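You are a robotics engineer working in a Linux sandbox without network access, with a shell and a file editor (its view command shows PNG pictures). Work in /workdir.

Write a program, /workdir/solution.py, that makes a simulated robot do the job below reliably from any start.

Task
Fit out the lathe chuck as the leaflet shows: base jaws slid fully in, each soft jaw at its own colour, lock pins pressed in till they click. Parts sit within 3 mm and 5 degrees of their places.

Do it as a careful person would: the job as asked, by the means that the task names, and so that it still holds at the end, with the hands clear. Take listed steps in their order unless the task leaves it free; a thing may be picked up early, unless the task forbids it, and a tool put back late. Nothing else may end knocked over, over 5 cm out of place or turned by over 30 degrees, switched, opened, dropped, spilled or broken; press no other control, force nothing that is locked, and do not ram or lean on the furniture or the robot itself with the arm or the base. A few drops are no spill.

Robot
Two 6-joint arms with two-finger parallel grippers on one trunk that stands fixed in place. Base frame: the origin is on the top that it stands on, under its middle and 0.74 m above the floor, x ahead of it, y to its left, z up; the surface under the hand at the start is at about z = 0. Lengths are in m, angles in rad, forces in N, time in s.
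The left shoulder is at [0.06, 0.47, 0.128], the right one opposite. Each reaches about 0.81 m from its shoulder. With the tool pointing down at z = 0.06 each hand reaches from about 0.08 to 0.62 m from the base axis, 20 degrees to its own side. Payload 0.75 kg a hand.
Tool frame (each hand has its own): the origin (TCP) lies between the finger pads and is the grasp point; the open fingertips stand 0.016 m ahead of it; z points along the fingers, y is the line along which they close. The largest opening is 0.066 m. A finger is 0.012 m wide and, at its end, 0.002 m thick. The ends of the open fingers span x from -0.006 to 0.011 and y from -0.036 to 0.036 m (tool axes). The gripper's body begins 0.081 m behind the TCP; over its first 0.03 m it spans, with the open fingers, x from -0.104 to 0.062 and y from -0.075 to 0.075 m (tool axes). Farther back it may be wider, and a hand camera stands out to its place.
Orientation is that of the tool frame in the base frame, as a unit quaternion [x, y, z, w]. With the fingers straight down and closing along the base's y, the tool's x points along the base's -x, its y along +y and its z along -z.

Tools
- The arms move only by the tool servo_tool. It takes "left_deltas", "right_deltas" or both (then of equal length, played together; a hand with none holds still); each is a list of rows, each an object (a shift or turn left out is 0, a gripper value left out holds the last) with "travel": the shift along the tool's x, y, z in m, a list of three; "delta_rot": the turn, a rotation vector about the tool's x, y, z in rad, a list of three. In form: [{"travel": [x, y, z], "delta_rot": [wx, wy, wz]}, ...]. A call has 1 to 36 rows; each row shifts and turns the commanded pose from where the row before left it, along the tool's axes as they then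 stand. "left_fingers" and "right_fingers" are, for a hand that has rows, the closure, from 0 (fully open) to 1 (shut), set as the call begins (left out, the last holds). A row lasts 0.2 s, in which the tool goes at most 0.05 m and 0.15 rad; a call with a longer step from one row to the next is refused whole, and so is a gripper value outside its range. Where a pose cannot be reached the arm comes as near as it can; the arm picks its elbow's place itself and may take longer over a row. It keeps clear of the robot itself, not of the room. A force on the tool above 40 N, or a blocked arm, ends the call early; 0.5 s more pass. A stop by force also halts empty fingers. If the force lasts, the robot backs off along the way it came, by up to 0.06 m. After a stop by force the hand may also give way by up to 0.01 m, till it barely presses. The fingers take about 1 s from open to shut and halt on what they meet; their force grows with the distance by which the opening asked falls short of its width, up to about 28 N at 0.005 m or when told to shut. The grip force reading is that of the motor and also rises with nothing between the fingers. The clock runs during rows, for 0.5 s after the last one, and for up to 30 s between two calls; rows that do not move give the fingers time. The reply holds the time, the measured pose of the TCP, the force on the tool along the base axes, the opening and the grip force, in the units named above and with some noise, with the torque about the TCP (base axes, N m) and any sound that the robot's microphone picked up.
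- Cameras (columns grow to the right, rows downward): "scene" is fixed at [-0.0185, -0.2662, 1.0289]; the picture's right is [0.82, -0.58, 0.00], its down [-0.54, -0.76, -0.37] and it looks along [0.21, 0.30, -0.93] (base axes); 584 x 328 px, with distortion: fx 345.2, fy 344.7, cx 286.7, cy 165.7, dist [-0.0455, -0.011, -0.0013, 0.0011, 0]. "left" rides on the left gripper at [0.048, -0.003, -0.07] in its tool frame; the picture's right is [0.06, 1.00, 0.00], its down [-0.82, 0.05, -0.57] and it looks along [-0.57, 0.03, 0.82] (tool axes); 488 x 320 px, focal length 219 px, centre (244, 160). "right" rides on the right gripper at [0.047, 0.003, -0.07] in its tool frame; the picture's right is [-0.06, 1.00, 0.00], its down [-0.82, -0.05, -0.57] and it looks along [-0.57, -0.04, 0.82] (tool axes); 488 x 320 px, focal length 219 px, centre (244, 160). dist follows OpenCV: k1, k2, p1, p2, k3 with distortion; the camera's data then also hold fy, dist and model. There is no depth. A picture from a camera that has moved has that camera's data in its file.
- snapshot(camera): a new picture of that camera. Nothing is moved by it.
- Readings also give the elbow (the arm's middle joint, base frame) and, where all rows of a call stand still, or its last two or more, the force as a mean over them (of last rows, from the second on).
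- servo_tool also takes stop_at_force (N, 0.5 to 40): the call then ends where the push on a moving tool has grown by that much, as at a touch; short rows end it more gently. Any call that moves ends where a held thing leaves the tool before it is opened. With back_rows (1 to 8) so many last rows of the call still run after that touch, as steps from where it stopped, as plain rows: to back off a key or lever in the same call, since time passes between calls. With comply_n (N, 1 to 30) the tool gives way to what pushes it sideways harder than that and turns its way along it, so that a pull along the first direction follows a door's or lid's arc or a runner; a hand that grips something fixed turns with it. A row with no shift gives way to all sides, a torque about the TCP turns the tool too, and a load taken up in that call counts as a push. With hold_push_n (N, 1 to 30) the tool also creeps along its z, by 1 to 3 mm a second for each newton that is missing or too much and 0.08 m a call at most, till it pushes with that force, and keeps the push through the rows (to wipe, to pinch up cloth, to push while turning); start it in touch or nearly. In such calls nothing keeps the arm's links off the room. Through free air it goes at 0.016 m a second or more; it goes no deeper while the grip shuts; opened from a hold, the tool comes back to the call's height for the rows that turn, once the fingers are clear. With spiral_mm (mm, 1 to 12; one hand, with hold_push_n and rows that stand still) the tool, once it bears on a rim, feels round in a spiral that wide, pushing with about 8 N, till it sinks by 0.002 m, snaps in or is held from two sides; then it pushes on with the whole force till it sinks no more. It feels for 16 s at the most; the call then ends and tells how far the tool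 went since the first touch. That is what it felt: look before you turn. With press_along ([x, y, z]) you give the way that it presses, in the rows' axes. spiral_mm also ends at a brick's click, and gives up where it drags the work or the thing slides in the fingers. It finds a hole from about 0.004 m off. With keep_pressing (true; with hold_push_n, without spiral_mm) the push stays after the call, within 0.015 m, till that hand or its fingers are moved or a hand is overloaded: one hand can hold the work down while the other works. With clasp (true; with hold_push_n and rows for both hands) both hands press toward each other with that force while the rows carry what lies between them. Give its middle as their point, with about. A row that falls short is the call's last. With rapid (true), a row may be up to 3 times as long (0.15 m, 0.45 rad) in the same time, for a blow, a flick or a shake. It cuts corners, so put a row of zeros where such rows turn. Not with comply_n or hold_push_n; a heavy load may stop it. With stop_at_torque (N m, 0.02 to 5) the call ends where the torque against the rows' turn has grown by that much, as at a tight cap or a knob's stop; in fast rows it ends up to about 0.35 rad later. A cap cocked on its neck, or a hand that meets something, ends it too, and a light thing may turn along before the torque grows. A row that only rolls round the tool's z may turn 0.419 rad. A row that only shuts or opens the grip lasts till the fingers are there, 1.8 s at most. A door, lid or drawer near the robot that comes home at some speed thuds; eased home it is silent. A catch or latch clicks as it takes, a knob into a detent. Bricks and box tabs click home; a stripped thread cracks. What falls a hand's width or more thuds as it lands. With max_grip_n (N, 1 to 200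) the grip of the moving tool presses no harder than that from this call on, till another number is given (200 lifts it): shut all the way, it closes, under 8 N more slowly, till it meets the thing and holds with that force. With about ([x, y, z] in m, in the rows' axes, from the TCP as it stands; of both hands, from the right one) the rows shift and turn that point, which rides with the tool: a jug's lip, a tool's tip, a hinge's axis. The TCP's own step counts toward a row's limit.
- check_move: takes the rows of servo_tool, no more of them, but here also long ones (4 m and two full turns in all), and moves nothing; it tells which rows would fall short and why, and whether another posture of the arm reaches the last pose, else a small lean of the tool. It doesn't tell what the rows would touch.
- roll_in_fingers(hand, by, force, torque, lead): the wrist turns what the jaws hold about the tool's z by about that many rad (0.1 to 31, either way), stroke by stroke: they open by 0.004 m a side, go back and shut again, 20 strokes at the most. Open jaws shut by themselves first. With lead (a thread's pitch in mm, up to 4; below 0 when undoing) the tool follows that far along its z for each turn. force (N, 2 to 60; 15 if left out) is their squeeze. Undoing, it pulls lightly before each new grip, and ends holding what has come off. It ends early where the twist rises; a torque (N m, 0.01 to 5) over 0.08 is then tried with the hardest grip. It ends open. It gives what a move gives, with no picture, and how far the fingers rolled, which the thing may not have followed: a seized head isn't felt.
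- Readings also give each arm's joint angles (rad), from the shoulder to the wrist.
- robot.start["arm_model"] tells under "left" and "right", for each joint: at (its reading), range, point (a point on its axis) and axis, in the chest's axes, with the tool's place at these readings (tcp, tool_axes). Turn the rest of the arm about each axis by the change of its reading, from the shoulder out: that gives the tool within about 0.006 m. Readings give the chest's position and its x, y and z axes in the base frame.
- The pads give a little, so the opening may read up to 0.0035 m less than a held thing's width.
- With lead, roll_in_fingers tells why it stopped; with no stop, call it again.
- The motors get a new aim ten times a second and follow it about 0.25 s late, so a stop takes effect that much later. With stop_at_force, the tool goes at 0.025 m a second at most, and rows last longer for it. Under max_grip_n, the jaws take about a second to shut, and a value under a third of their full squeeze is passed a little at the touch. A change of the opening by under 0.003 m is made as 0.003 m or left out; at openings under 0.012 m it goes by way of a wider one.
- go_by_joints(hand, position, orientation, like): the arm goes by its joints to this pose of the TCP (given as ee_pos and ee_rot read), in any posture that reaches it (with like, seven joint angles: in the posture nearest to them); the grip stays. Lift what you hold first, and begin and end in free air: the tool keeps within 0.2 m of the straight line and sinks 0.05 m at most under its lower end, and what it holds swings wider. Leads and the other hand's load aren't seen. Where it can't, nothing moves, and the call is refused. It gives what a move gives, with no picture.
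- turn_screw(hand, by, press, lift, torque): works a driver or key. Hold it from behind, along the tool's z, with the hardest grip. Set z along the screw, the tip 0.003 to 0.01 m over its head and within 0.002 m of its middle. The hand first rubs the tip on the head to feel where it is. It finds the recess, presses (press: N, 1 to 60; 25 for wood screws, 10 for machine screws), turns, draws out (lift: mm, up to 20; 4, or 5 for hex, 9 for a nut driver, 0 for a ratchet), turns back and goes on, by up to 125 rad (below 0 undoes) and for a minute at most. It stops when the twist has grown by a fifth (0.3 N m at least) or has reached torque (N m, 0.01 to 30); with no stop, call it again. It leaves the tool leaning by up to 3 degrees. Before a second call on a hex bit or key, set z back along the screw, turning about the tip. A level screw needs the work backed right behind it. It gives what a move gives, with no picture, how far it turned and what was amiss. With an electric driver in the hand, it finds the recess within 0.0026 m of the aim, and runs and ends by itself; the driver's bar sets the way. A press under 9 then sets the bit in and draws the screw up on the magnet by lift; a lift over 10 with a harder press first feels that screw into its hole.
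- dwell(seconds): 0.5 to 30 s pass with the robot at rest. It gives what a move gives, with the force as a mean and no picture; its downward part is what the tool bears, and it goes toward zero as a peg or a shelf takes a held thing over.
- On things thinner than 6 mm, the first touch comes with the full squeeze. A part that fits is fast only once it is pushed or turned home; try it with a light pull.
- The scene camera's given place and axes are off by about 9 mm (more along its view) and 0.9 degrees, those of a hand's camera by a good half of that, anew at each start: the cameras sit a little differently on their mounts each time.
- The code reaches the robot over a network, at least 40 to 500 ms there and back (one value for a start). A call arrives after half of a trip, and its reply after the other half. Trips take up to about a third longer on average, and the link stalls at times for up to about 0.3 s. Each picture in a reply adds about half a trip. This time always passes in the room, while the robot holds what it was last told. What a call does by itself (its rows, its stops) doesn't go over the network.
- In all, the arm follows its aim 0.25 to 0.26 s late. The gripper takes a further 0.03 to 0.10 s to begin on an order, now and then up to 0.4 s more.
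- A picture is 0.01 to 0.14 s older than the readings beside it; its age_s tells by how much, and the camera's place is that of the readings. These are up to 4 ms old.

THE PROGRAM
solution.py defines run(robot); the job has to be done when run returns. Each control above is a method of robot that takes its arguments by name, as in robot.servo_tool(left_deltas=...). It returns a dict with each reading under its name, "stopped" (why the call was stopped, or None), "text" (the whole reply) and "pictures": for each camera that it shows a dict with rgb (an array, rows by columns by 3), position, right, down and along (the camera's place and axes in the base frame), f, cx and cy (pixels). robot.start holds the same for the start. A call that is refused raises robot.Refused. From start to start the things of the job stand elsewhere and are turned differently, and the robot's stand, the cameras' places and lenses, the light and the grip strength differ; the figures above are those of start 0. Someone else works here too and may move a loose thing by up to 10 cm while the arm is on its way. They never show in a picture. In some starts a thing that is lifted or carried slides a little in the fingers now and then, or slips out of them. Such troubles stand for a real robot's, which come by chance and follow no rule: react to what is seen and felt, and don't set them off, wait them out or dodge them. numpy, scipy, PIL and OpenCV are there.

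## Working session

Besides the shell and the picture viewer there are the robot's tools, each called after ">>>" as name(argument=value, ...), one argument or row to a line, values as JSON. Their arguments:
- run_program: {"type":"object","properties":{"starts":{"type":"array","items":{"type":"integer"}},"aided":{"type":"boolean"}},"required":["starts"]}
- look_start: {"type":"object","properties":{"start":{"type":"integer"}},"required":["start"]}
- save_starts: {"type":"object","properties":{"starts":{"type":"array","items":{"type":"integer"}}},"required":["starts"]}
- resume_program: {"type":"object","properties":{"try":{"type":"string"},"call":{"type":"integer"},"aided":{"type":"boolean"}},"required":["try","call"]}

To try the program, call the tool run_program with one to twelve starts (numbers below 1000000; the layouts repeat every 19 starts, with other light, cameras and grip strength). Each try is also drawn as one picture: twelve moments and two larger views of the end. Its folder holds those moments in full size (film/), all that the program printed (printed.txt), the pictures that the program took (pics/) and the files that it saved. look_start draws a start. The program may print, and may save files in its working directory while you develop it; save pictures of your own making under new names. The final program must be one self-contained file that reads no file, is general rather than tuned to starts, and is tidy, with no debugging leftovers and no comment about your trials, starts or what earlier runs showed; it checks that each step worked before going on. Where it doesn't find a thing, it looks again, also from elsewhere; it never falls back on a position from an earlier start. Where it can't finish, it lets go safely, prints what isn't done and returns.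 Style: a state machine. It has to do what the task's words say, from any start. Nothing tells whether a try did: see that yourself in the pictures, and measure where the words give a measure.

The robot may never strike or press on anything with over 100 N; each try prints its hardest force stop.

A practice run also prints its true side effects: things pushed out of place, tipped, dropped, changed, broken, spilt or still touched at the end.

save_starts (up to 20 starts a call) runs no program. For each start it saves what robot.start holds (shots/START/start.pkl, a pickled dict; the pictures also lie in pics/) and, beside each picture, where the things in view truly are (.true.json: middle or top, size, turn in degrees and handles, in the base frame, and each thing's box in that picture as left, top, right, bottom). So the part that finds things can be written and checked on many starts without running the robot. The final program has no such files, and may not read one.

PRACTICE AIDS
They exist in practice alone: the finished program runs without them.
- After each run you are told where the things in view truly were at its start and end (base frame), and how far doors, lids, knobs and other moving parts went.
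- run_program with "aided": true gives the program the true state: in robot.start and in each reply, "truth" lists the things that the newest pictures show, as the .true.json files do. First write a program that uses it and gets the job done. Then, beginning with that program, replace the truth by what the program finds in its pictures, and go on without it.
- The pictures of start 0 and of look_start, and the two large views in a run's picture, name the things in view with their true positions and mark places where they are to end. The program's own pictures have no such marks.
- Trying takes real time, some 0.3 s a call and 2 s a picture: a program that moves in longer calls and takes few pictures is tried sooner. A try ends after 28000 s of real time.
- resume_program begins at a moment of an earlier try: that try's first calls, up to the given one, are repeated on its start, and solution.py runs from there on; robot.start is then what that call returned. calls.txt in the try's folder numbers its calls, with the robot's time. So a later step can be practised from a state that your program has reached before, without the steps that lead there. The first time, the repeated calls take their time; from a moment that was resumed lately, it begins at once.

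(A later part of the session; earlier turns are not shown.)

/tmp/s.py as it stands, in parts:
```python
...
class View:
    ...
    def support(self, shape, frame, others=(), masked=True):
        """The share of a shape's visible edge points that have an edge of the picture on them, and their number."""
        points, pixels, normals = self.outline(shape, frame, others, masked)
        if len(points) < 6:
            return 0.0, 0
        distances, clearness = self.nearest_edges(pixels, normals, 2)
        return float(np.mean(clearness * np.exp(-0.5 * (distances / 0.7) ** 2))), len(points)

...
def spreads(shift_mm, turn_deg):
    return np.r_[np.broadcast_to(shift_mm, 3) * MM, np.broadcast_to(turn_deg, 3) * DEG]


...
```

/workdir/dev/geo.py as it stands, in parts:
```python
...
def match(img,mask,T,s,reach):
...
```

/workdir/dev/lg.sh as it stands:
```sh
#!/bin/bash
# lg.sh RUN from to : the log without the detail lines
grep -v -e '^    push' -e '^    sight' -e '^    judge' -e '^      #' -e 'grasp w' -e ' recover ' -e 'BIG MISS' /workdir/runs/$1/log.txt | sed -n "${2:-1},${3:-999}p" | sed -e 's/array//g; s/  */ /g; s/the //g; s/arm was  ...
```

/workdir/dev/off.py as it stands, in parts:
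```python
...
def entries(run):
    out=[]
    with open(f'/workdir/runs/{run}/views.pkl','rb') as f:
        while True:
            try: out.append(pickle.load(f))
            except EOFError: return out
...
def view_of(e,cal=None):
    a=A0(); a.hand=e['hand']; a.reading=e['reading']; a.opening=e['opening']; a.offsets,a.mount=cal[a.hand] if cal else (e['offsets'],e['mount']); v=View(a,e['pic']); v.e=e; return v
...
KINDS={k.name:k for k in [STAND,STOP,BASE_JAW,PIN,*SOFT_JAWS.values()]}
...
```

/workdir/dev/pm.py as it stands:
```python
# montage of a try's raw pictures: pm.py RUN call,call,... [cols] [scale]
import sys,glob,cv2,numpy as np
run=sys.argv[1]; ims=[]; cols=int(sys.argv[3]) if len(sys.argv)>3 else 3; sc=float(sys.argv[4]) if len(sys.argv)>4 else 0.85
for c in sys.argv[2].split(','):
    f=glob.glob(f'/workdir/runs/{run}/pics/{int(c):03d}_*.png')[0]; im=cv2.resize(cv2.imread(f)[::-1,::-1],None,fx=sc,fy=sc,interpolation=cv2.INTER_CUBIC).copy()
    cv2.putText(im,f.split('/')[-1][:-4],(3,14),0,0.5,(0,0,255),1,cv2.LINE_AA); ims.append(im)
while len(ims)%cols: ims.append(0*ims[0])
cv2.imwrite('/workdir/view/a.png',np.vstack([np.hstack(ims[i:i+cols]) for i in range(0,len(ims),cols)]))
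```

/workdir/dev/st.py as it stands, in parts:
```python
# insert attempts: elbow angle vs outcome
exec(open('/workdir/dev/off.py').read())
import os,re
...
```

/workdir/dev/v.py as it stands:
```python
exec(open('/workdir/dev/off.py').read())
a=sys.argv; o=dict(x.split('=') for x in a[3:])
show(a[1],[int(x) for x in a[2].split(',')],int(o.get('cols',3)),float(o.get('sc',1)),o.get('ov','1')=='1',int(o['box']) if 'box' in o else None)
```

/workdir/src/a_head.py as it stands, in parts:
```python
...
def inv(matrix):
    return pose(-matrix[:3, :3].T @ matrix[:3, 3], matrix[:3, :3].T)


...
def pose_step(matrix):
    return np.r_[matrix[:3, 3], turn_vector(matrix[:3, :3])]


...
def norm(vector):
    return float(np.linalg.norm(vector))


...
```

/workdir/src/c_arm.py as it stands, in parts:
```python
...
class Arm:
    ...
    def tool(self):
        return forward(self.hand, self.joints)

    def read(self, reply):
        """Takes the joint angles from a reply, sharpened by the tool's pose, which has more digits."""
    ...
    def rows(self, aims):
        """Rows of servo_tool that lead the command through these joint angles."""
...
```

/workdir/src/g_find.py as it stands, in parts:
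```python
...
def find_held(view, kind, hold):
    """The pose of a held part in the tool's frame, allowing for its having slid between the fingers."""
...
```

View /workdir/view/a.png

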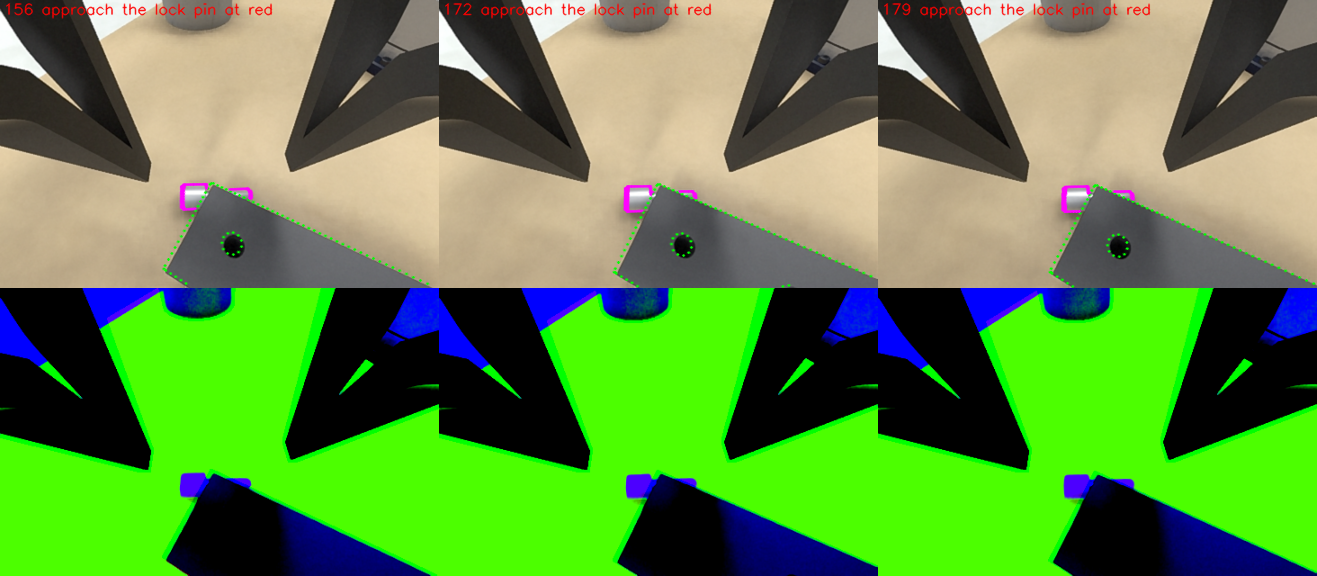

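```bash
cd /workdir && dev/lg.sh 019_start15 1 34; echo; dev/lg.sh 019_start3 1 44
```

```text
67 v30 t=178 work stop: left cost 1.6 0.5+1.1 pitch -15>-15
 TORTURE at r 34
78 v31 t=202 SETBACK in bring torture
80 v31 t=205 search work stop | work stop
 locate work stop [31, 32, 33] [275.7 -20.7 85. ] 60.0 -> None
 locate work stop [35, 36, 37] [198.2 67.4 15. ] 40.0 -> (([189. , 70.7, 44.7]), 'up', ([ 0., -0., -1.]))
 locate work stop [35, 36, 37, 38, 39, 40] [188.9 71. 23. ] 15.0 -> (([188.9, 70.9, 44.5]), 'up', ([ 0., -0., -1.]))
104 v41 t=278 work stop RELAY: left cost 28.9 2.1+1.8 pitch 37>-33
123 v43 t=324 search work stop | work stop
 locate work stop [43, 44, 45] [176.7 189.6 15. ] 60.0 -> (([176.7, 189.2, 23.1]), 'up', ([-0.9, 0. , -0.3]))
 locate work stop [43, 44, 45, 46, 47, 48] [158.8 179. 15.9] 15.0 -> (([176.7, 189.1, 23.3]), 'up', ([-0.9, 0. , -0.3]))
135 v49 t=355 work stop RELAY: left cost 25.4 0.2+0.2 pitch -4>-4
148 v51 t=385 search work stop | work stop
 locate work stop [51, 52, 53] [176.7 189.6 15. ] 60.0 -> (([176. , 189.7, 23.7]), 'up', ([-0.8, 0.5, -0.3]))
 locate work stop [51, 52, 53, 54, 55, 56] [158.2 179.4 16.5] 15.0 -> (([175.9, 189.8, 23.8]), 'up', ([-0.8, 0.4, -0.3]))
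160 v57 t=411 work stop RELAY: left cost 25.4 0.2+0.2 pitch -4>-4
176 v59 t=442 search work stop | work stop
 locate work stop [59, 60, 61] [176.7 189.6 15. ] 60.0 -> (([176.5, 189.9, 23.8]), 'up', ([-0.9, 0.1, -0.3]))
 locate work stop [59, 60, 61, 62, 63, 64] [158.8 179.5 16.6] 15.0 -> (([176.4, 190. , 23.7]), 'up', ([-0.9, 0.1, -0.3]))
188 v65 t=468 work stop RELAY: left cost 25.4 0.2+0.2 pitch -4>-4
202 v67 t=498 search work stop | work stop
 locate work stop [67, 68, 69] [176.7 189.6 15. ] 60.0 -> (([176.4, 190.2, 23.8]), 'up', ([-0.9, 0.4, -0.3]))
 locate work stop [67, 68, 69, 70, 71, 72] [158.7 179.8 16.6] 15.0 -> (([176.5, 190.2, 23.4]), 'up', ([ 0.9, -0.1, -0.3]))
214 v73 t=524 work stop RELAY: left cost 25.4 0.2+0.2 pitch -4>-4
232 v75 t=559 search work stop | work stop
 locate work stop [75, 76, 77] [176.7 189.6 15. ] 60.0 -> (([176.2, 189.6, 24.2]), 'up', ([-0.9, 0. , -0.3]))
 locate work stop [75, 76, 77, 78, 79, 80] [158.5 179.2 16.8] 15.0 -> (([176.1, 189.7, 23.7]), 'up', ([-0.9, 0. , -0.3]))
244 v81 t=585 work stop RELAY: left cost 25.4 0.2+0.2 pitch -4>-4
258 v83 t=615 search work stop | work stop
 locate work stop [83, 84, 85] [176.7 189.6 15. ] 60.0 -> (([176.3, 190. , 23.5]), 'up', ([-0.8, 0.4, -0.3]))
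 locate work stop [83, 84, 85, 86, 87, 88] [158.6 179.6 16.3] 15.0 -> (([176.3, 190. , 23.3]), 'up', ([ 0.9, 0.1, -0.3]))
270 v89 t=642 work stop RELAY: left cost 25.4 0.2+0.2 pitch -4>-4
284 v91 t=676 search work stop | work stop
 locate work stop [91, 92, 93] [176.7 189.6 15. ] 60.0 -> (([176.5, 189.6, 23.4]), 'up', ([ 0.9, -0.4, -0.3]))

67 v30 t=209 work stop: left cost 1.6 1.0+0.4 pitch -7>-7
 TORTURE at r 19
82 v31 t=247 SETBACK in bring torture
84 v31 t=250 search work stop | work stop
 locate work stop [31, 32, 33] [254.7 17.3 85. ] 60.0 -> None
 locate work stop [37, 38, 39] [438.2 168.9 15. ] 40.0 -> (([436.3, 152.2, 23.7]), 'up', ([-0.9, -0. , -0.3]))
 locate work stop [37, 38, 39, 40, 41, 42] [435.6 172.7 16.2] 15.0 -> (([436.4, 152.2, 23.4]), 'up', ([-0.8, -0.5, -0.3]))
108 v43 t=314 work stop RELAY: left cost 10.0 3.0+6.6 pitch -42>55
124 v45 t=364 search work stop | work stop
 locate work stop [45, 46, 47] [370. 180. 15.] 60.0 -> (([371.8, 182. , -1.2]), 'up', ([-0., -0., 1.]))
 locate work stop [45, 46, 47, 48, 49, 50] [371.7 182. 20.6] 15.0 -> (([371.7, 182.1, -1.1]), 'up', ([-0., -0., 1.]))
136 v51 t=395 work stop: left cost 0.5 0.1+0.3 pitch -0>-0
161 v55 t=445 base jaw at blue: left cost 5.0 1.5+3.1 pitch 30>30
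181 v58 t=499 SETBACK in insert base jaw at blue is blocked
204 v64 t=548 SETBACK in check base jaw at blue is not in its place
204 v64 t=548 search base jaw at red | base jaw
 locate base jaw [64, 65, 66] [270.9 -46.3 85. ] 60.0 -> None
 locate base jaw [68, 69, 70] [ 360.6 -177.1 15. ] 40.0 -> (([ 355.6, -190.8, 14.8]), 'up', ([ 0. , -1. , -0.2]))
 locate base jaw [68, 69, 70, 71, 72, 73] [ 363.3 -173.6 10.8] 15.0 -> (([ 355.3, -191.1, 15.3]), 'up', ([ 0. , -1. , -0.2]))
225 v74 t=612 base jaw at red RELAY: right cost 31.3 2.9+0.6 pitch -10>-10
241 v76 t=670 search base jaw at red | base jaw
 locate base jaw [76, 77, 78] [ 331.2 -374.7 15. ] 60.0 -> (([ 330.3, -375. , 15.5]), 'up', ([ 0. , -1. , -0.2]))
 locate base jaw [76, 77, 78, 79, 80, 81] [ 339.6 -391.3 11. ] 15.0 -> (([ 330.2, -375.2, 14.8]), 'up', ([-0. , -1. , -0.2]))
253 v82 t=704 base jaw at green RELAY: right cost 30.3 2.4+0.2 pitch 3>3
271 v84 t=766 search base jaw at red | base jaw
 locate base jaw [84, 85, 86] [ 430. -372.4 15. ] 60.0 -> (([ 431.1, -371.4, 14.8]), 'up', ([-0. , -1. , -0.2]))
 locate base jaw [84, 85, 86, 87, 88, 89] [ 431.1 -390.3 10.7] 15.0 -> (([ 431. , -371.4, 14.8]), 'up', ([-0. , -1. , -0.2]))
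284 v90 t=807 base jaw at green RELAY: right cost 30.1 2.2+0.2 pitch 3>3
302 v92 t=872 search base jaw at red | base jaw
 locate base jaw [92, 93, 94] [ 430. -372.4 15. ] 60.0 -> (([ 431.6, -373.3, 14.5]), 'up', ([-0. , -1. , -0.2]))
 locate base jaw [92, 93, 94, 95, 96, 97] [ 431.5 -392.1 10.5] 15.0 -> (([ 431.3, -373.2, 14.7]), 'up', ([-0. , -1. , -0.2]))
315 v98 t=914 base jaw at green RELAY: right cost 30.1 2.2+0.2 pitch 3>3
335 v100 t=976 search base jaw at red | base jaw
 locate base jaw [100, 101, 102] [ 430. -372.4 15. ] 60.0 -> (([ 430. , -372.9, 16. ]), 'up', ([-0. , -1. , -0.2]))
 locate base jaw [100, 101, 102, 103, 104, 105] [ 429.9 -391.7 11.4] 15.0 -> (([ 430.1, -372.5, 14.9]), 'up', ([-0. , -1. , -0.2]))
348 v106 t=1016 base jaw at green RELAY: right cost 30.1 2.2+0.2 pitch 3>3
367 v108 t=1081 search base jaw at red | base jaw
 locate base jaw [108, 109, 110] [ 430. -372.4 15. ] 60.0 -> (([ 431. , -372.5, 14.9]), 'up', ([-0. , -1. , -0.2]))
 locate base jaw [108, 109, 110, 111, 112, 113] [ 430.9 -391.4 10.8] 15.0 -> (([ 430.9, -372.3, 14.9]), 'up', ([-0. , -1. , -0.2]))
380 v114 t=1122 base jaw at green RELAY: right cost 30.1 2.2+0.2 pitch 3>3
394 v116 t=1177 search base jaw at red | base jaw
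 locate base jaw [116, 117, 118] [ 430. -372.4 15. ] 60.0 -> (([ 430.3, -374. , 14.7]), 'up', ([-0. , -1. , -0.2]))
 locate base jaw [116, 117, 118, 119, 120, 121] [ 430.1 -392.8 10.6] 15.0 -> (([ 430. , -373.8, 14.7]), 'up', ([-0. , -1. , -0.2]))
407 v122 t=1218 base jaw at green RELAY: right cost 30.1 2.2+0.2 pitch 3>3
```

```bash
cd /workdir && awk '/^161 v55/,/^204 v64/' runs/019_start3/log.txt | cut -c1-190; python3 dev/v.py 019_start3 56,57,58,59,60,61 cols=3 sc=1.5 box=420
```

```text
161 v55 t=445 the base jaw at blue: left cost 5.0 1.5+3.1 pitch 30>30 cpu 1.0
    grasp w 21.3 [-0.1  0.  -0.6  0.  -0.1  0. ]
    sight 56 hold [ 0.1  0.1 -0.3  0.1  0.4  0.1] drift [ 0. -0.  0.]
    sight 57 hold [-0.4  0.   0.2  0.1 -0.  -0. ] drift [-0.2  0.6 -0.1]
    push 175 from [68.  -0.2  3.2] at [54.  -0.4  4.6] miss [ 0.9 -2.3  2.1] F [ 1.  -1.8 -3.4] w 21.3
    push 176 from [54.  -0.4  4.6] at [54.3 -0.3  1.2] miss [ 1.1 -2.7  2.4] F [ 2.  -3.6 -2.3] w 21.3
    push 177 from [54.3 -0.3  1.2] at [42.9  0.   8.2] miss [ 1.9 -3.5  8.8] F [ 1.5 -3.5  0.3] w 21.3
    push 178 from [42.9  0.   8.2] at [41.2 -0.2  8.5] miss [ 5.7 -4.1 12.1] F [ 2.8 -3.3  1.8] w 21.3
    push 179 from [41.2 -0.2  8.5] at [26.4 -0.  11.9] miss [ 2.5 -4.5 12.2] F [ 1.2 -1.8  2.9] w 21.3
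    push 180 from [26.4 -0.  11.9] at [23.8 -0.4 11.6] miss [ 5.6 -4.7 14.9] F [ 2.3 -0.9  4.9] w 21.3
    push 181 from [23.8 -0.4 11.6] at [72.  -4.1 11.4] miss [-3.  -2.  -0.2] F [-0.1 -3.5 -3.5] w 21.3
181 v58 t=499 SETBACK in insert the base jaw at blue is blocked
181 v58 t=499 recover the base jaw at blue | base jaw
    sight 58 hold [0. 0. 0. 0. 0. 0.] drift [ 0. -0.  0.]
    sight 59 hold [0. 0. 0. 0. 0. 0.] drift [-0.2  0.9  0.1]
    push 190 from [69.2  1.4  3.3] at [47.6 -0.6  0.7] miss [-2.2  2.5 -1.8] F [-0.5  0.  -4.3] w 21.3
    push 191 from [47.6 -0.6  0.7] at [50.3 -1.3  2.5] miss [-1.7  0.1  3.7] F [ 0.4 -2.  -3.8] w 21.3
    push 192 from [50.3 -1.3  2.5] at [37.6 -0.4  1.2] miss [-0.8  0.4  1.8] F [ 1.4 -3.  -3.7] w 21.3
    push 193 from [37.6 -0.4  1.2] at [20.3  0.5  1.6] miss [0.3 0.3 1.9] F [ 1.3 -2.7 -4. ] w 21.3
    push 194 from [20.3  0.5  1.6] at [-4.5 -0.7  4.2] miss [3.  0.6 8.2] F [0.  0.1 1. ] w 21.3
    judge 60 the base jaw at blue False  False
    judge 61 the base jaw at blue False  False
    judge 62 the base jaw at blue False  False
    judge 63 the base jaw at blue False  False
204 v64 t=548 SETBACK in check the base jaw at blue is not in its place
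```

View /workdir/view/a.png

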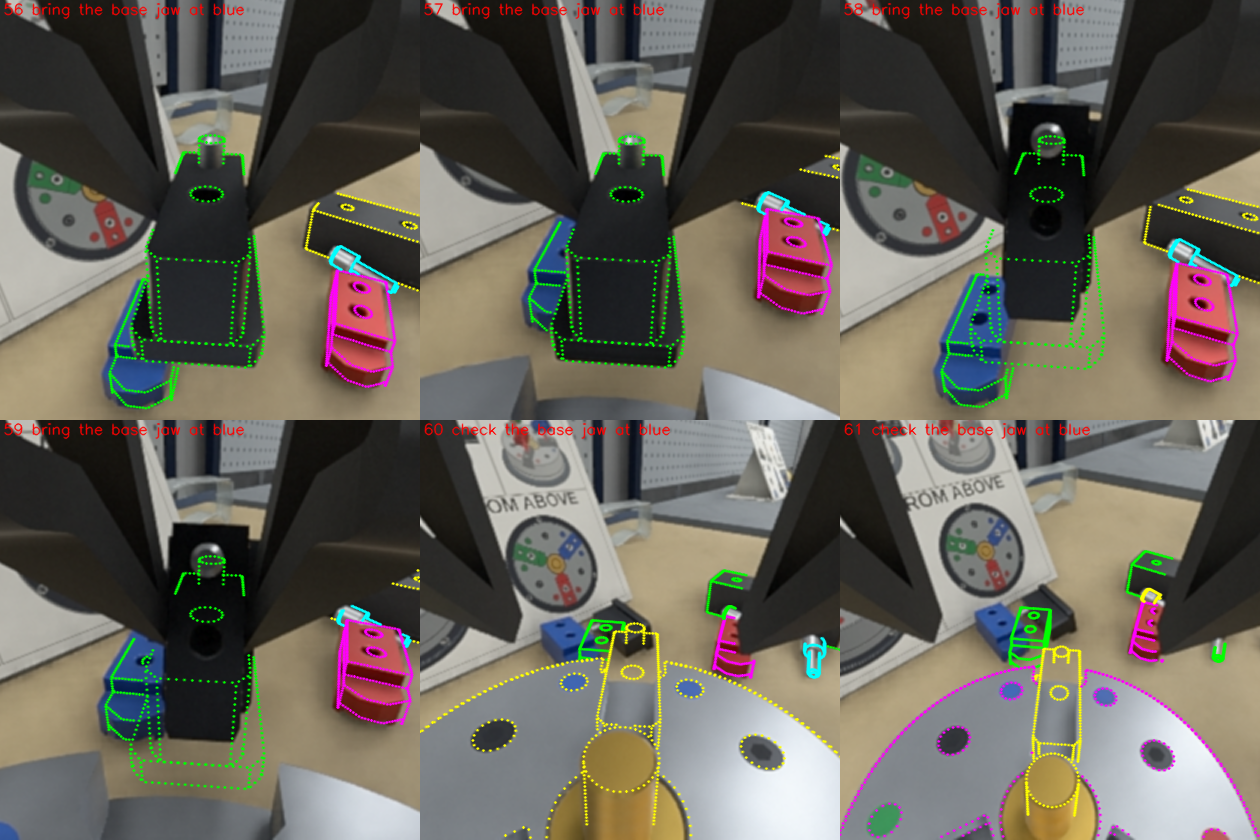

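```bash
cd /workdir && cat > dev/bj.py <<'E'
import re,glob,sys,numpy as np
np.set_printoptions(precision=1,suppress=True,linewidth=200)
for f in sorted(sum([glob.glob(f'/workdir/runs/{r}_*/log.txt') for r in sys.argv[1:]],[])):
    cur=None; rows=[]
    def flush():
        if cur and rows: print(f.split('/')[-2].replace('_start','.'),cur,' '.join('%.0f/%.1f/%.1f'%tuple(r) for r in rows[:7]))
    for l in open(f):
        m=re.match(r'\d+ v\d+ t=\d+ the (.*?)(?: RELAY)?: (\w+) cost .* pitch \S+>(\S+)',l)
        if m: flush(); rows=[]; cur=f'{m[1][12]} {m[2][0]} {m[3]:>3}' if m[1].startswith('base') and 'RELAY' not in l else None
        m=re.match(r'    push \d+ from .* at \[(.*?)\] miss',l)
        if m: rows.append([float(x) for x in m[1].split()])
    flush()
E
python3 dev/bj.py 017 018 019 | cut -c1-120 | sort -k2,2 -k4,4n
```

```text
017.15 b r  -8 52/0.2/3.7 51/-0.3/-0.0 42/-0.1/0.3 27/-0.7/1.9 24/0.1/1.8 12/-0.3/1.6 -3/-0.1/1.9
018.15 b r  -7 56/1.8/2.8 43/0.0/3.8 49/0.7/-0.7 38/0.4/-0.3 21/0.3/0.1 -2/0.3/0.7
017.13 b l  -0 51/0.3/2.3 50/0.3/-0.5 38/0.3/-0.5 20/0.3/-0.5 -0/0.2/0.1
017.17 b l   7 51/-0.2/-0.7 53/-0.2/-0.3 39/0.2/-0.4 21/0.1/-0.5 -1/-0.1/0.6
017.7 b l   7 50/-1.7/-0.0 50/-1.4/-1.0 38/-1.4/-1.0 19/-0.9/-0.9 -1/-0.7/0.1
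018.5 b r   7 52/-0.3/1.9 52/0.6/-0.2 40/0.3/0.1 24/0.6/0.2 11/0.0/1.1 -0/1.0/0.9
019.4 b l   8 49/0.2/0.2 49/0.7/-1.3 38/-0.1/-1.1 20/-0.2/-0.9 0/-0.6/-0.6
019.7 b l   8 57/2.3/4.3 53/2.8/5.1 55/3.0/3.7 55/2.7/2.6 72/4.3/3.0 52/-0.5/0.3 52/-0.3/-0.2
017.18 b l  15 52/0.3/3.8 52/-0.0/1.0 43/0.1/6.3 34/-0.1/1.7 32/-0.4/2.5 32/-0.4/2.6 72/-1.5/9.2
017.8 b r  15 53/-0.6/3.3 53/0.6/0.1 39/0.0/-0.0 22/0.0/0.3 -1/-0.2/0.6
018.8 b r  15 52/-0.3/2.1 53/-0.6/-1.3 40/0.5/-0.6 21/-0.2/0.1 -0/-0.0/0.3
017.11 b l  22 51/-0.0/-0.4 52/0.1/-0.6 38/0.1/-0.6 20/0.1/-0.5 0/0.1/0.1
018.2 b l  22 51/-0.7/1.1 52/-0.7/-0.6 38/-0.6/-0.4 20/-0.9/0.2 1/-0.6/0.1
018.6 b l  22 52/-0.4/-0.4 52/0.2/-0.6 38/-0.1/-0.2 20/-0.7/-0.5 0/-0.4/-0.3
018.9 b l  22 51/-1.0/-0.1 52/-0.9/-0.1 38/-0.9/-0.3 20/-1.0/-0.4 0/-1.1/-0.1
019.10 b l  22 51/0.2/-0.0 52/0.2/0.1 38/0.3/-0.4 22/-0.0/-0.2 0/0.2/-0.0
019.6 b l  22 50/0.4/0.4 50/0.4/-0.1 37/0.3/-0.8 20/0.0/-0.6 0/0.3/-0.4
017.10 b l  23 49/0.4/1.2 51/0.1/2.4 37/0.0/0.2 19/-0.2/-0.1 0/-0.0/0.3
017.12 b l  23 52/0.1/1.5 51/0.0/-0.2 38/0.2/-0.1 19/-0.2/0.0 -0/0.1/0.5
017.14 b l  23 52/0.2/1.3 52/-0.6/-0.3 38/-0.1/-0.4 20/-0.5/-0.3 0/-0.2/-0.2
017.9 b l  30 50/0.7/1.6 51/0.5/1.1 38/0.6/-0.5 19/0.3/-0.2 -0/0.2/0.0
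018.1 b l  30 50/0.5/-0.7 51/0.2/-0.1 38/0.3/-0.6 20/0.4/-0.5 0/0.0/0.0
019.3 b l  30 54/-0.4/4.6 54/-0.3/1.2 43/0.0/8.2 41/-0.2/8.5 26/-0.0/11.9 24/-0.4/11.6 72/-4.1/11.4
017.16 b l  38 51/0.1/2.8 50/-0.1/1.5 40/-0.2/4.5 34/-0.1/6.2 34/-0.4/6.5 74/0.1/15.0 50/-0.5/-0.2
018.16 b l  38 51/-0.4/1.7 51/-0.6/0.1 38/-0.5/-0.7 20/-0.3/-0.1 0/-0.5/0.1
017.12 g l -15 51/0.2/1.8 50/-0.1/-0.1 39/-0.3/0.3 20/-0.2/0.1 -0/-0.5/0.0
017.9 g l -15 51/0.3/1.8 51/-0.3/-0.5 38/0.4/-0.2 21/0.4/0.2 -0/0.1/0.0
017.10 g l  -0 51/0.2/3.2 51/-0.2/0.5 37/0.4/0.8 20/0.1/1.1 -1/-0.1/0.9
017.11 g l  -0 50/-0.2/4.6 51/0.2/1.0 38/0.1/0.1 21/-0.1/0.0 -1/-0.4/0.1
017.13 g l  -0 51/0.2/0.5 51/-0.5/-0.3 40/-0.3/-0.5 21/-0.3/-0.3 -0/-0.2/-0.5
017.14 g l  -0 52/0.3/2.5 51/0.4/-0.5 40/-0.5/-0.3 21/-0.4/-0.4 -1/-0.4/0.3
017.15 g l  -0 52/-0.0/3.2 51/0.2/-0.5 37/0.3/0.2 18/0.0/0.7 -2/0.2/1.3
017.16 g l  -0 50/-0.3/1.8 50/0.1/-0.4 38/0.0/-0.1 20/0.2/-0.5 -1/0.4/0.1
017.18 g l  -0 52/-0.1/3.1 51/-0.2/2.0 39/-0.4/2.3 22/0.2/2.5 -2/-0.1/2.8
017.7 g l  -0 53/-1.3/1.7 52/-1.3/0.2 39/-1.7/0.0 21/-1.7/-0.1 -1/-0.8/-0.3
017.8 g l  -0 51/-0.2/4.1 51/-0.4/1.2 38/-0.2/0.0 20/-0.4/0.3 -0/0.2/-0.2
018.1 g l  -0 51/-0.3/2.3 51/-0.4/-0.0 37/-0.4/0.1 20/-0.6/-0.2 0/0.4/-0.1
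018.15 g l  -0 51/0.4/7.4 51/0.5/1.4 39/0.1/0.3 20/-0.0/0.7 -2/0.5/1.6
018.16 g l  -0 52/-0.2/2.5 52/-0.2/-0.8 39/-0.3/-0.3 22/-0.1/0.0 -1/0.0/0.5
018.2 g l  -0 51/-0.5/1.8 51/-1.1/0.4 40/-1.0/0.3 21/-0.8/0.5 -1/-0.1/0.2
018.5 g l  -0 50/0.3/4.6 49/0.4/0.5 36/0.2/0.5 19/0.2/1.1 -2/-0.0/1.3
018.6 g l  -0 51/0.1/4.6 50/-0.1/0.1 37/0.4/0.5 20/0.4/0.1 -1/0.0/0.4
018.8 g l  -0 51/0.0/3.0 51/-0.1/-0.4 38/-0.1/-0.5 20/-0.7/-0.4 -0/0.1/-0.3
019.10 g l  -0 53/0.2/5.1 52/0.0/1.4 40/0.1/0.8 21/-0.5/0.8 -0/-0.1/0.7
019.4 g l  -0 51/0.2/1.8 51/0.0/-0.1 38/-0.1/-0.1 20/0.1/0.1 -2/-0.3/0.5
019.6 g l  -0 50/1.3/3.9 50/0.4/0.1 45/0.6/1.8 30/1.3/1.3 30/0.9/1.2 29/1.0/1.2 69/1.9/0.8
018.9 g l  15 52/0.4/3.7 52/-0.1/0.6 38/0.3/-0.7 21/0.5/-0.4 -0/0.6/-0.5
017.17 g l  23 51/-0.2/3.3 51/0.3/-0.2 38/0.1/0.1 20/0.3/0.3 -0/0.0/-0.4
017.9 r l  -8 51/0.0/2.0 51/0.1/-0.5 39/-0.5/-0.1 22/-0.2/0.2 -1/-0.2/0.1
017.10 r l  -0 52/-0.2/3.5 51/0.4/-0.2 38/0.5/-0.1 22/0.4/-0.0 -0/0.2/0.1
017.11 r l  -0 51/0.3/3.6 51/-0.3/0.3 38/-0.3/0.6 20/0.1/0.2 -1/0.1/0.5
017.12 r l  -0 52/-0.2/2.8 52/0.7/0.4 39/0.4/0.4 20/-0.4/0.6 -1/-0.9/0.5
017.13 r l  -0 52/0.2/3.0 51/-0.4/-0.4 37/0.1/0.0 20/0.2/-0.3 -1/-0.1/-0.2
017.14 r l  -0 52/0.1/1.8 52/0.0/-0.5 40/0.3/-0.2 24/0.6/0.1 12/0.0/1.0 -2/-0.1/0.4
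017.15 r l  -0 50/-0.3/3.3 53/-0.2/-1.2 47/0.0/-1.4 46/0.7/-1.1 71/-1.6/-5.6 52/-0.8/2.9 51/-0.3/1.1
017.16 r l  -0 52/-0.2/4.9 51/-0.3/0.7 38/-0.6/1.1 21/-0.2/0.7 -1/-0.2/0.3
017.17 r l  -0 52/-0.2/3.0 52/-0.3/0.1 38/-0.1/-0.0 21/-0.3/0.1 -0/0.3/0.1
017.18 r l  -0 52/-0.4/2.1 52/-0.2/0.0 40/-0.5/0.6 20/-0.4/0.1 -1/-0.7/0.4
017.7 r l  -0 50/-0.2/3.0 50/0.3/-0.6 37/0.5/0.0 21/0.3/-0.1 -2/1.1/0.2
017.8 r l  -0 50/0.2/2.4 51/0.1/0.0 38/-0.3/0.2 20/0.1/0.2 -0/0.9/0.2
018.1 r l  -0 51/0.1/5.2 52/-0.0/0.6 45/0.3/1.7 44/0.9/1.4 71/1.4/1.0 51/0.6/3.7 50/0.1/-0.1
018.15 r l  -0 51/0.0/1.9 52/0.5/0.8 39/0.0/1.3 21/-0.4/1.4 -2/-0.1/1.1
018.16 r l  -0 52/-0.3/2.5 52/-0.1/1.2 51/-0.2/1.8 21/-0.4/1.1 20/0.1/1.6 -1/-0.3/1.0
018.2 r l  -0 52/-0.3/4.1 51/-0.4/0.5 45/-0.2/1.4 25/-0.5/0.9 24/-0.2/1.1 12/-0.3/1.2 -1/0.3/1.1
018.5 r l  -0 50/0.3/3.0 51/-0.2/-0.6 41/-0.3/-0.4 22/-0.1/0.0 -1/-0.7/0.6
018.6 r l  -0 54/-0.2/3.5 45/0.5/4.9 51/0.3/-0.1 41/0.3/0.2 30/0.2/0.0 30/0.5/0.6 20/0.4/0.5
018.8 r l  -0 52/0.2/1.4 54/-0.2/-0.8 47/0.6/-1.4 46/1.1/-1.2 70/0.6/-5.1 51/0.0/2.7 51/0.4/0.2
018.9 r l  -0 51/0.4/1.8 50/0.1/-0.4 39/0.4/0.4 20/0.3/0.1 -1/0.5/0.0
019.10 r l  -0 51/-0.2/1.6 51/0.0/-0.5 42/0.4/-0.0 27/-0.5/0.7 21/0.5/1.0 -2/-0.0/1.2
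019.4 r l  -0 52/0.3/2.4 52/0.6/-0.5 39/0.2/-0.2 21/0.2/-0.6 -0/-0.6/-0.4
019.7 r l  -0 52/0.5/2.4 52/0.4/-0.5 39/0.4/-0.1 21/0.6/0.2 -1/0.8/0.2
```

```bash
cd /workdir && dev/lg.sh 019_start6 1 400 | awk '/TORTURE/{n++} n>=1' | head -42; dev/lg.sh 019_start7 1 400 | tail -22 | head -14
```

```text
 TORTURE at r 42
174 v46 t=415 SETBACK in bring torture
176 v46 t=419 search base jaw at red | base jaw
 locate base jaw [46, 47, 48] [272.8 79.8 85. ] 60.0 -> None
 locate base jaw [56, 57, 58] [296.9 45. 85. ] 90.0 -> None
204 v59 t=496 search base jaw at red | base jaw
 locate base jaw [64, 65, 66] [339.1 728.6 15. ] 40.0 -> None
 locate base jaw [74, 75, 76] [444.2 731.2 15. ] 40.0 -> None
 locate base jaw [83, 84, 85] [160.2 458.1 15. ] 40.0 -> None
 locate base jaw [102, 103, 104] [296.9 45. 85. ] 90.0 -> None
301 v105 t=768 search base jaw at red | base jaw
 locate base jaw [114, 115, 116] [480.5 732.2 15. ] 40.0 -> None
 locate base jaw [150, 151, 152] [ 306. -658.4 15. ] 40.0 -> (([ 403.9, -711. , 32.5]), 'up', ([ 0.1, 0.6, -0.8]))
 locate base jaw [150, 151, 152, 153, 154, 155] [ 402.7 -699.8 16.9] 15.0 -> None
 locate base jaw [157, 158, 159] [296.9 45. 85. ] 90.0 -> None
418 v160 t=1122 search base jaw at red | base jaw
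 locate base jaw [198, 199, 200] [ 320.1 -691.1 15. ] 40.0 -> None
 locate base jaw [201, 202, 203] [ 512.8 -681.7 15. ] 40.0 -> None
 locate base jaw [208, 209, 210] [ 46.7 -664.7 15. ] 40.0 -> None
 locate base jaw [213, 214, 215] [ -37.6 -421.9 15. ] 40.0 -> None
 locate base jaw [232, 233, 234] [ -33.6 -531. 15. ] 40.0 -> None
 locate base jaw [243, 244, 245] [ 433.8 -652.6 15. ] 40.0 -> None
 locate base jaw [247, 248, 249] [296.9 45. 85. ] 90.0 -> None
615 v250 t=1726 search base jaw at red | base jaw
 locate base jaw [273, 274, 275] [ 376.9 -681.2 15. ] 40.0 -> (([ 412.8, -673.3, 26.3]), 'up', ([ 0.5, -0.9, -0.1]))
 locate base jaw [273, 274, 275, 276, 277, 278] [ 410. -692.2 24. ] 15.0 -> (([ 403.4, -680.1, 21.2]), 'up', ([ 0.5, 0.9, -0. ]))
674 v279 t=1902 base jaw at red RELAY: right cost 26.1 1.3+2.6 pitch 22>-38
676 v280 t=1923 SETBACK in approach base jaw is not where it was
676 v280 t=1923 search base jaw at red | base jaw
 locate base jaw [280, 281, 282] [ 405.7 -699.2 15. ] 60.0 -> None
688 v286 t=1956 search base jaw at red | base jaw
 locate base jaw [287, 288, 289] [ 178. -658.5 15. ] 40.0 -> None
 locate base jaw [302, 303, 304] [ 432.9 -651. 15. ] 40.0 -> (([ 463.4, -705.3, 30.1]), 'up', ([-0. , -0.7, -0.8]))
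 locate base jaw [302, 303, 304, 305, 306, 307] [ 463.7 -692.6 15.6] 15.0 -> None
 locate base jaw [308, 309, 310] [296.9 45. 85. ] 90.0 -> None
740 v311 t=2103 search base jaw at red | base jaw
 locate base jaw [320, 321, 322] [481.2 731.8 15. ] 40.0 -> None
 locate base jaw [330, 331, 332] [443.7 731.4 15. ] 40.0 -> None
 locate base jaw [350, 351, 352] [ 516.5 -661.5 15. ] 40.0 -> None
 locate base jaw [362, 363, 364] [ 305.2 -658.4 15. ] 40.0 -> (([ 387.2, -709.2, 32.9]), 'up', ([ 0. , 0.5, -0.9]))
 locate base jaw [362, 363, 364, 365, 366, 367] [ 386.9 -699.2 16.4] 15.0 -> None
 locate base jaw [369, 370, 371] [296.9 45. 85. ] 90.0 -> None
 locate base jaw [49, 50, 51, 52, 53, 54] [199.7 284.5 10.8] 15.0 -> (([202.2, 303.5, 15.4]), 'up', ([-0. , -1. , -0.2]))
173 v55 t=430 base jaw at red RELAY: left cost 13.9 5.0+7.8 pitch 35>-43
189 v57 t=479 search base jaw at red | base jaw
 locate base jaw [57, 58, 59] [280. 270. 15.] 60.0 -> (([283.7, 273.8, -1.8]), 'up', ([-0., -0., 1.]))
 locate base jaw [57, 58, 59, 60, 61, 62] [283.1 273.7 17.5] 15.0 -> (([283.8, 273.4, -1.8]), 'up', ([-0., -0., 1.]))
201 v63 t=509 base jaw at red: left cost 1.2 0.2+0.9 pitch -0>-0
224 v67 t=561 look_closely base jaw at green | base jaw
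224 v67 t=561 nudge base jaw at green | base jaw
224 v67 t=561 SETBACK in nudge base jaw lies where fingers cannot get at it
224 v67 t=561 nudge base jaw at green | base jaw
224 v67 t=561 SETBACK in nudge base jaw lies where fingers cannot get at it
224 v67 t=561 nudge base jaw at green | base jaw
224 v67 t=561 SETBACK in nudge base jaw lies where fingers cannot get at it
224 v67 t=561 nudge base jaw at green | base jaw
```

```bash
cd /workdir && python3 dev/v.py 019_start6 45,46,47,48,49,50,51,52,53,54,56,57 ov=0 cols=4 sc=0.66; grep -n -A3 TORTURE runs/019_start6/log.txt | head; dev/lg.sh 019_start7 1 400 | head -14
```

```text
43:    TORTURE at r 42
44-      # 173 heard: thud, thud, thud
45-174 v46 t=415 SETBACK in bring torture
46-174 v46 t=415 recover the base jaw at red | base jaw
63 v29 t=194 work stop: left cost 1.9 1.3+0.6 pitch -15>-15
85 v34 t=235 base jaw at blue: left cost 1.7 0.2+1.3 pitch 7>8
 TORTURE at r 76
94 v35 t=256 SETBACK in bring torture
96 v35 t=259 search base jaw at red | base jaw
 locate base jaw [35, 36, 37] [124.5 18.4 85. ] 60.0 -> (([72.2, 30.8, 34.5]), 'up', ([ 0.1, 0.1, -1. ]))
 locate base jaw [35, 36, 37] [70.5 28. 15.5] 15.0 -> (([70.9, 30.3, 32.7]), 'up', ([ 0.1, 0.1, -1. ]))
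102 v38 t=272 base jaw at blue: left cost 2.1 0.3+1.3 pitch 8>8
122 v41 t=324 SETBACK in insert base jaw at blue is blocked
139 v44 t=353 base jaw at red: left cost 1.6 0.5+0.9 pitch 0>-0
 TORTURE at r 106
151 v45 t=376 SETBACK in bring torture
153 v45 t=379 search base jaw at red | base jaw
 locate base jaw [45, 46, 47] [155.6 150. 15. ] 60.0 -> None
```

View /workdir/view/a.png

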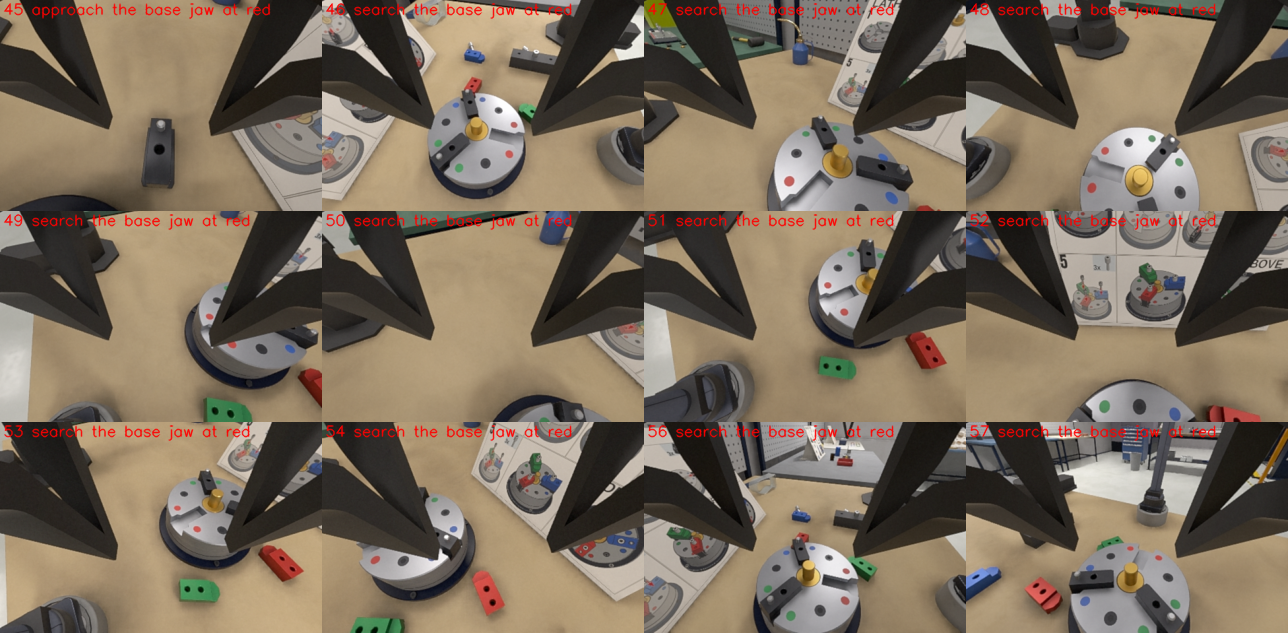

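```bash
cd /workdir && cat > /tmp/a.py <<'E'
exec(open('/workdir/dev/off.py').read())
import collections
out=collections.defaultdict(list)
for run in sorted(glob.glob('/workdir/runs/01[789]_*')):
    run=run.split('/')[-1]
    for e in entries(run):
        if e['load']:
            v=view_of(e); k=KINDS[e['load']]; h=find_held(v,k,e['hold']); s,n=v.support(k.shape,v.tool@h)
            out[e['load'].split()[-2]].append((round(s,2),n,run.replace('_start','.'),e['i'],h is e['hold'],round(norm(pose_step(inv(h)@e['hold'])/spreads(1,1)),1)))
for k,l in out.items():
    l.sort(); print(k,len(l),np.percentile([x[0] for x in l],[5,25,50]),l[:14]); print('  big',[x for x in l if x[5]>6][:12])
E
time python3 /tmp/a.py | sed -e "s/np.float64//g; s/'//g; s/False/-/g; s/True/KEPT/g"
```

```text
work 69 [0.73 0.77 0.8 ] [(0.66, 163, 019.3, 44, -, 0.7), (0.71, 122, 019.4, 33, -, 0.6), (0.72, 116, 017.14, 33, -, 0.3), (0.72, 120, 017.7, 35, -, 1.0), (0.74, 114, 017.14, 34, -, 1.8), (0.75, 110, 019.7, 30, -, 0.9), (0.75, 118, 017.9, 31, -, 0.9), (0.75, 119, 019.3, 52, -, 0.3), (0.75, 121, 017.10, 35, -, 1.1), (0.76, 109, 018.2, 32, -, 0.8), (0.76, 116, 017.11, 37, -, 0.6), (0.76, 120, 018.5, 34, -, 0.2), (0.76, 122, 019.10, 48, -, 1.1), (0.76, 122, 019.4, 32, -, 1.1)]
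  big [(0.79, 123, 017.12, 33, -, 6.5)]
base 179 [0.54 0.62 0.67] [(0.08, 293, 019.3, 59, KEPT, 0.0), (0.11, 293, 019.3, 58, KEPT, 0.0), (0.46, 297, 019.4, 45, -, 0.4), (0.46, 298, 019.4, 44, -, 0.6), (0.51, 294, 019.7, 42, -, 0.3), (0.53, 294, 019.7, 41, -, 10.1), (0.53, 298, 017.7, 39, -, 1.1), (0.53, 302, 019.4, 36, -, 2.2), (0.54, 297, 019.7, 39, -, 0.6), (0.54, 298, 017.7, 48, -, 0.3), (0.55, 298, 017.7, 47, -, 1.4), (0.56, 301, 019.4, 37, -, 0.3), (0.57, 297, 017.18, 45, -, 0.6), (0.58, 296, 018.5, 63, -, 0.6)]
  big [(0.53, 294, 019.7, 41, -, 10.1), (0.65, 294, 017.16, 39, -, 12.6)]
soft 130 [0.58 0.67 0.71] [(0.39, 108, 019.10, 121, -, 2.0), (0.5, 197, 017.17, 57, -, 0.1), (0.54, 198, 017.7, 52, -, 0.1), (0.55, 189, 018.2, 53, -, 0.2), (0.56, 193, 018.15, 49, -, 0.2), (0.57, 205, 018.1, 63, -, 0.9), (0.57, 206, 018.1, 64, -, 0.3), (0.6, 193, 018.15, 48, -, 0.6), (0.6, 206, 018.1, 60, -, 0.3), (0.61, 197, 017.17, 56, -, 1.0), (0.61, 207, 018.1, 59, -, 1.2), (0.62, 205, 017.12, 60, -, 0.3), (0.62, 220, 018.1, 55, -, 0.1), (0.63, 189, 018.2, 52, -, 1.2)]
  big []
lock 192 [0.6  0.72 0.77] [(0.51, 146, 017.13, 73, -, 0.3), (0.54, 143, 017.14, 67, -, 0.5), (0.55, 165, 017.17, 82, -, 0.6), (0.57, 140, 017.18, 69, -, 3.2), (0.57, 180, 017.17, 81, -, 0.7), (0.59, 145, 017.11, 74, -, 0.4), (0.59, 152, 017.12, 80, -, 1.0), (0.59, 174, 018.1, 81, -, 0.3), (0.59, 176, 018.1, 83, -, 0.3), (0.6, 165, 018.1, 68, -, 0.4), (0.6, 167, 018.1, 67, -, 1.0), (0.6, 175, 018.1, 80, -, 2.9), (0.61, 147, 017.11, 65, -, 0.1), (0.61, 155, 018.1, 97, -, 3.0)]
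  big [(0.66, 166, 018.1, 100, -, 6.9)]
real	1m21.809s
user	1m18.131s
sys	0m3.595s
```

```bash
cd /workdir && ls runs/020_start20/pics/*.png | xargs -n1 basename | sort -n | tail -75 | sed 's/.png//; s/_left/l/; s/_right/r/' | tr '\n' ' '
```

```text
3662r 3664r 3666r 3668r 3670r 3672r 3674r 3676r 3678r 3680r 3682r 3684r 3686r 3689r 3692r 3694r 3696r 3698r 3702l 3704l 3706l 3708l 3710l 3712l 3714l 3716l 3718l 3720l 3722l 3724l 3727l 3729l 3731l 3733l 3736r 3738r 3740r 3744l 3746l 3748l 3750l 3752l 3754l 3756l 3759l 3762r 3764r 3766r 3768r 3770r 3772r 3774r 3776r 3778r 3780r 3782r 3784r 3786r 3788r 3790r 3792r 3794r 3796r 3798r 3800r 3803r 3805r 3807r 3809r 3811r 3813r 3815r 3817r 3819r 3821r 
```

```bash
cd /workdir && python3 - <<'E'
import glob,cv2,numpy as np
fs=sorted(glob.glob('runs/020_start20/pics/*.png'),key=lambda f:int(f.split('/')[-1].split('_')[0])); out=[]
for f in fs:
    if 'scene' in f: continue
    im=cv2.imread(f)
    if im[250:310,190:215].mean()<45 and im[250:310,275:300].mean()<45: out.append(f.split('/')[-1].split('_')[0])
print(len(out),' '.join(out[:22]),'...',' '.join(out[-40:]))
E
```

```text
3 431 465 3245 ... 431 465 3245
```

```bash
cd /workdir && python3 - <<'E'
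import glob,cv2,numpy as np
fs=sorted(glob.glob('runs/020_start20/pics/*.png'),key=lambda f:int(f.split('/')[-1].split('_')[0])); out=[]
a=cv2.imread('runs/020_start20/pics/134_left.png')
for f in fs:
    if 'scene' in f: continue
    im=cv2.imread(f)
    if im[200:300,160:205].mean()<45 and im[200:300,295:330].mean()<45: out.append(f.split('/')[-1].split('_')[0])
print(len(out),' '.join(out))
E
```

```text
109 108 110 134 136 500 502 514 516 526 542 544 556 558 568 570 583 585 593 624 650 678 705 734 760 787 815 842 871 901 928 956 986 1013 1040 1065 1095 1125 1153 1183 1212 1239 1268 1298 1323 1350 1375 1401 1429 1460 1488 1516 1542 1570 1599 1627 1654 1679 1705 1734 1760 1788 1816 1842 1868 1898 1924 1949 1974 2004 2031 2056 2082 2110 2141 2169 2196 2225 2254 2279 2310 2338 2365 2394 2419 2448 2479 2505 2532 2559 2589 2614 2639 2664 2691 2719 2746 2778 2806 2836 2863 2890 2918 2946 2996 3016 3018 3029 3072 3074
```

```bash
cd /workdir && python3 dev/pm.py 020_start20 500,502,514,526,542,570,593,1040,2946,2996,3016,3074 4 0.66
```

```text
(no output)
```

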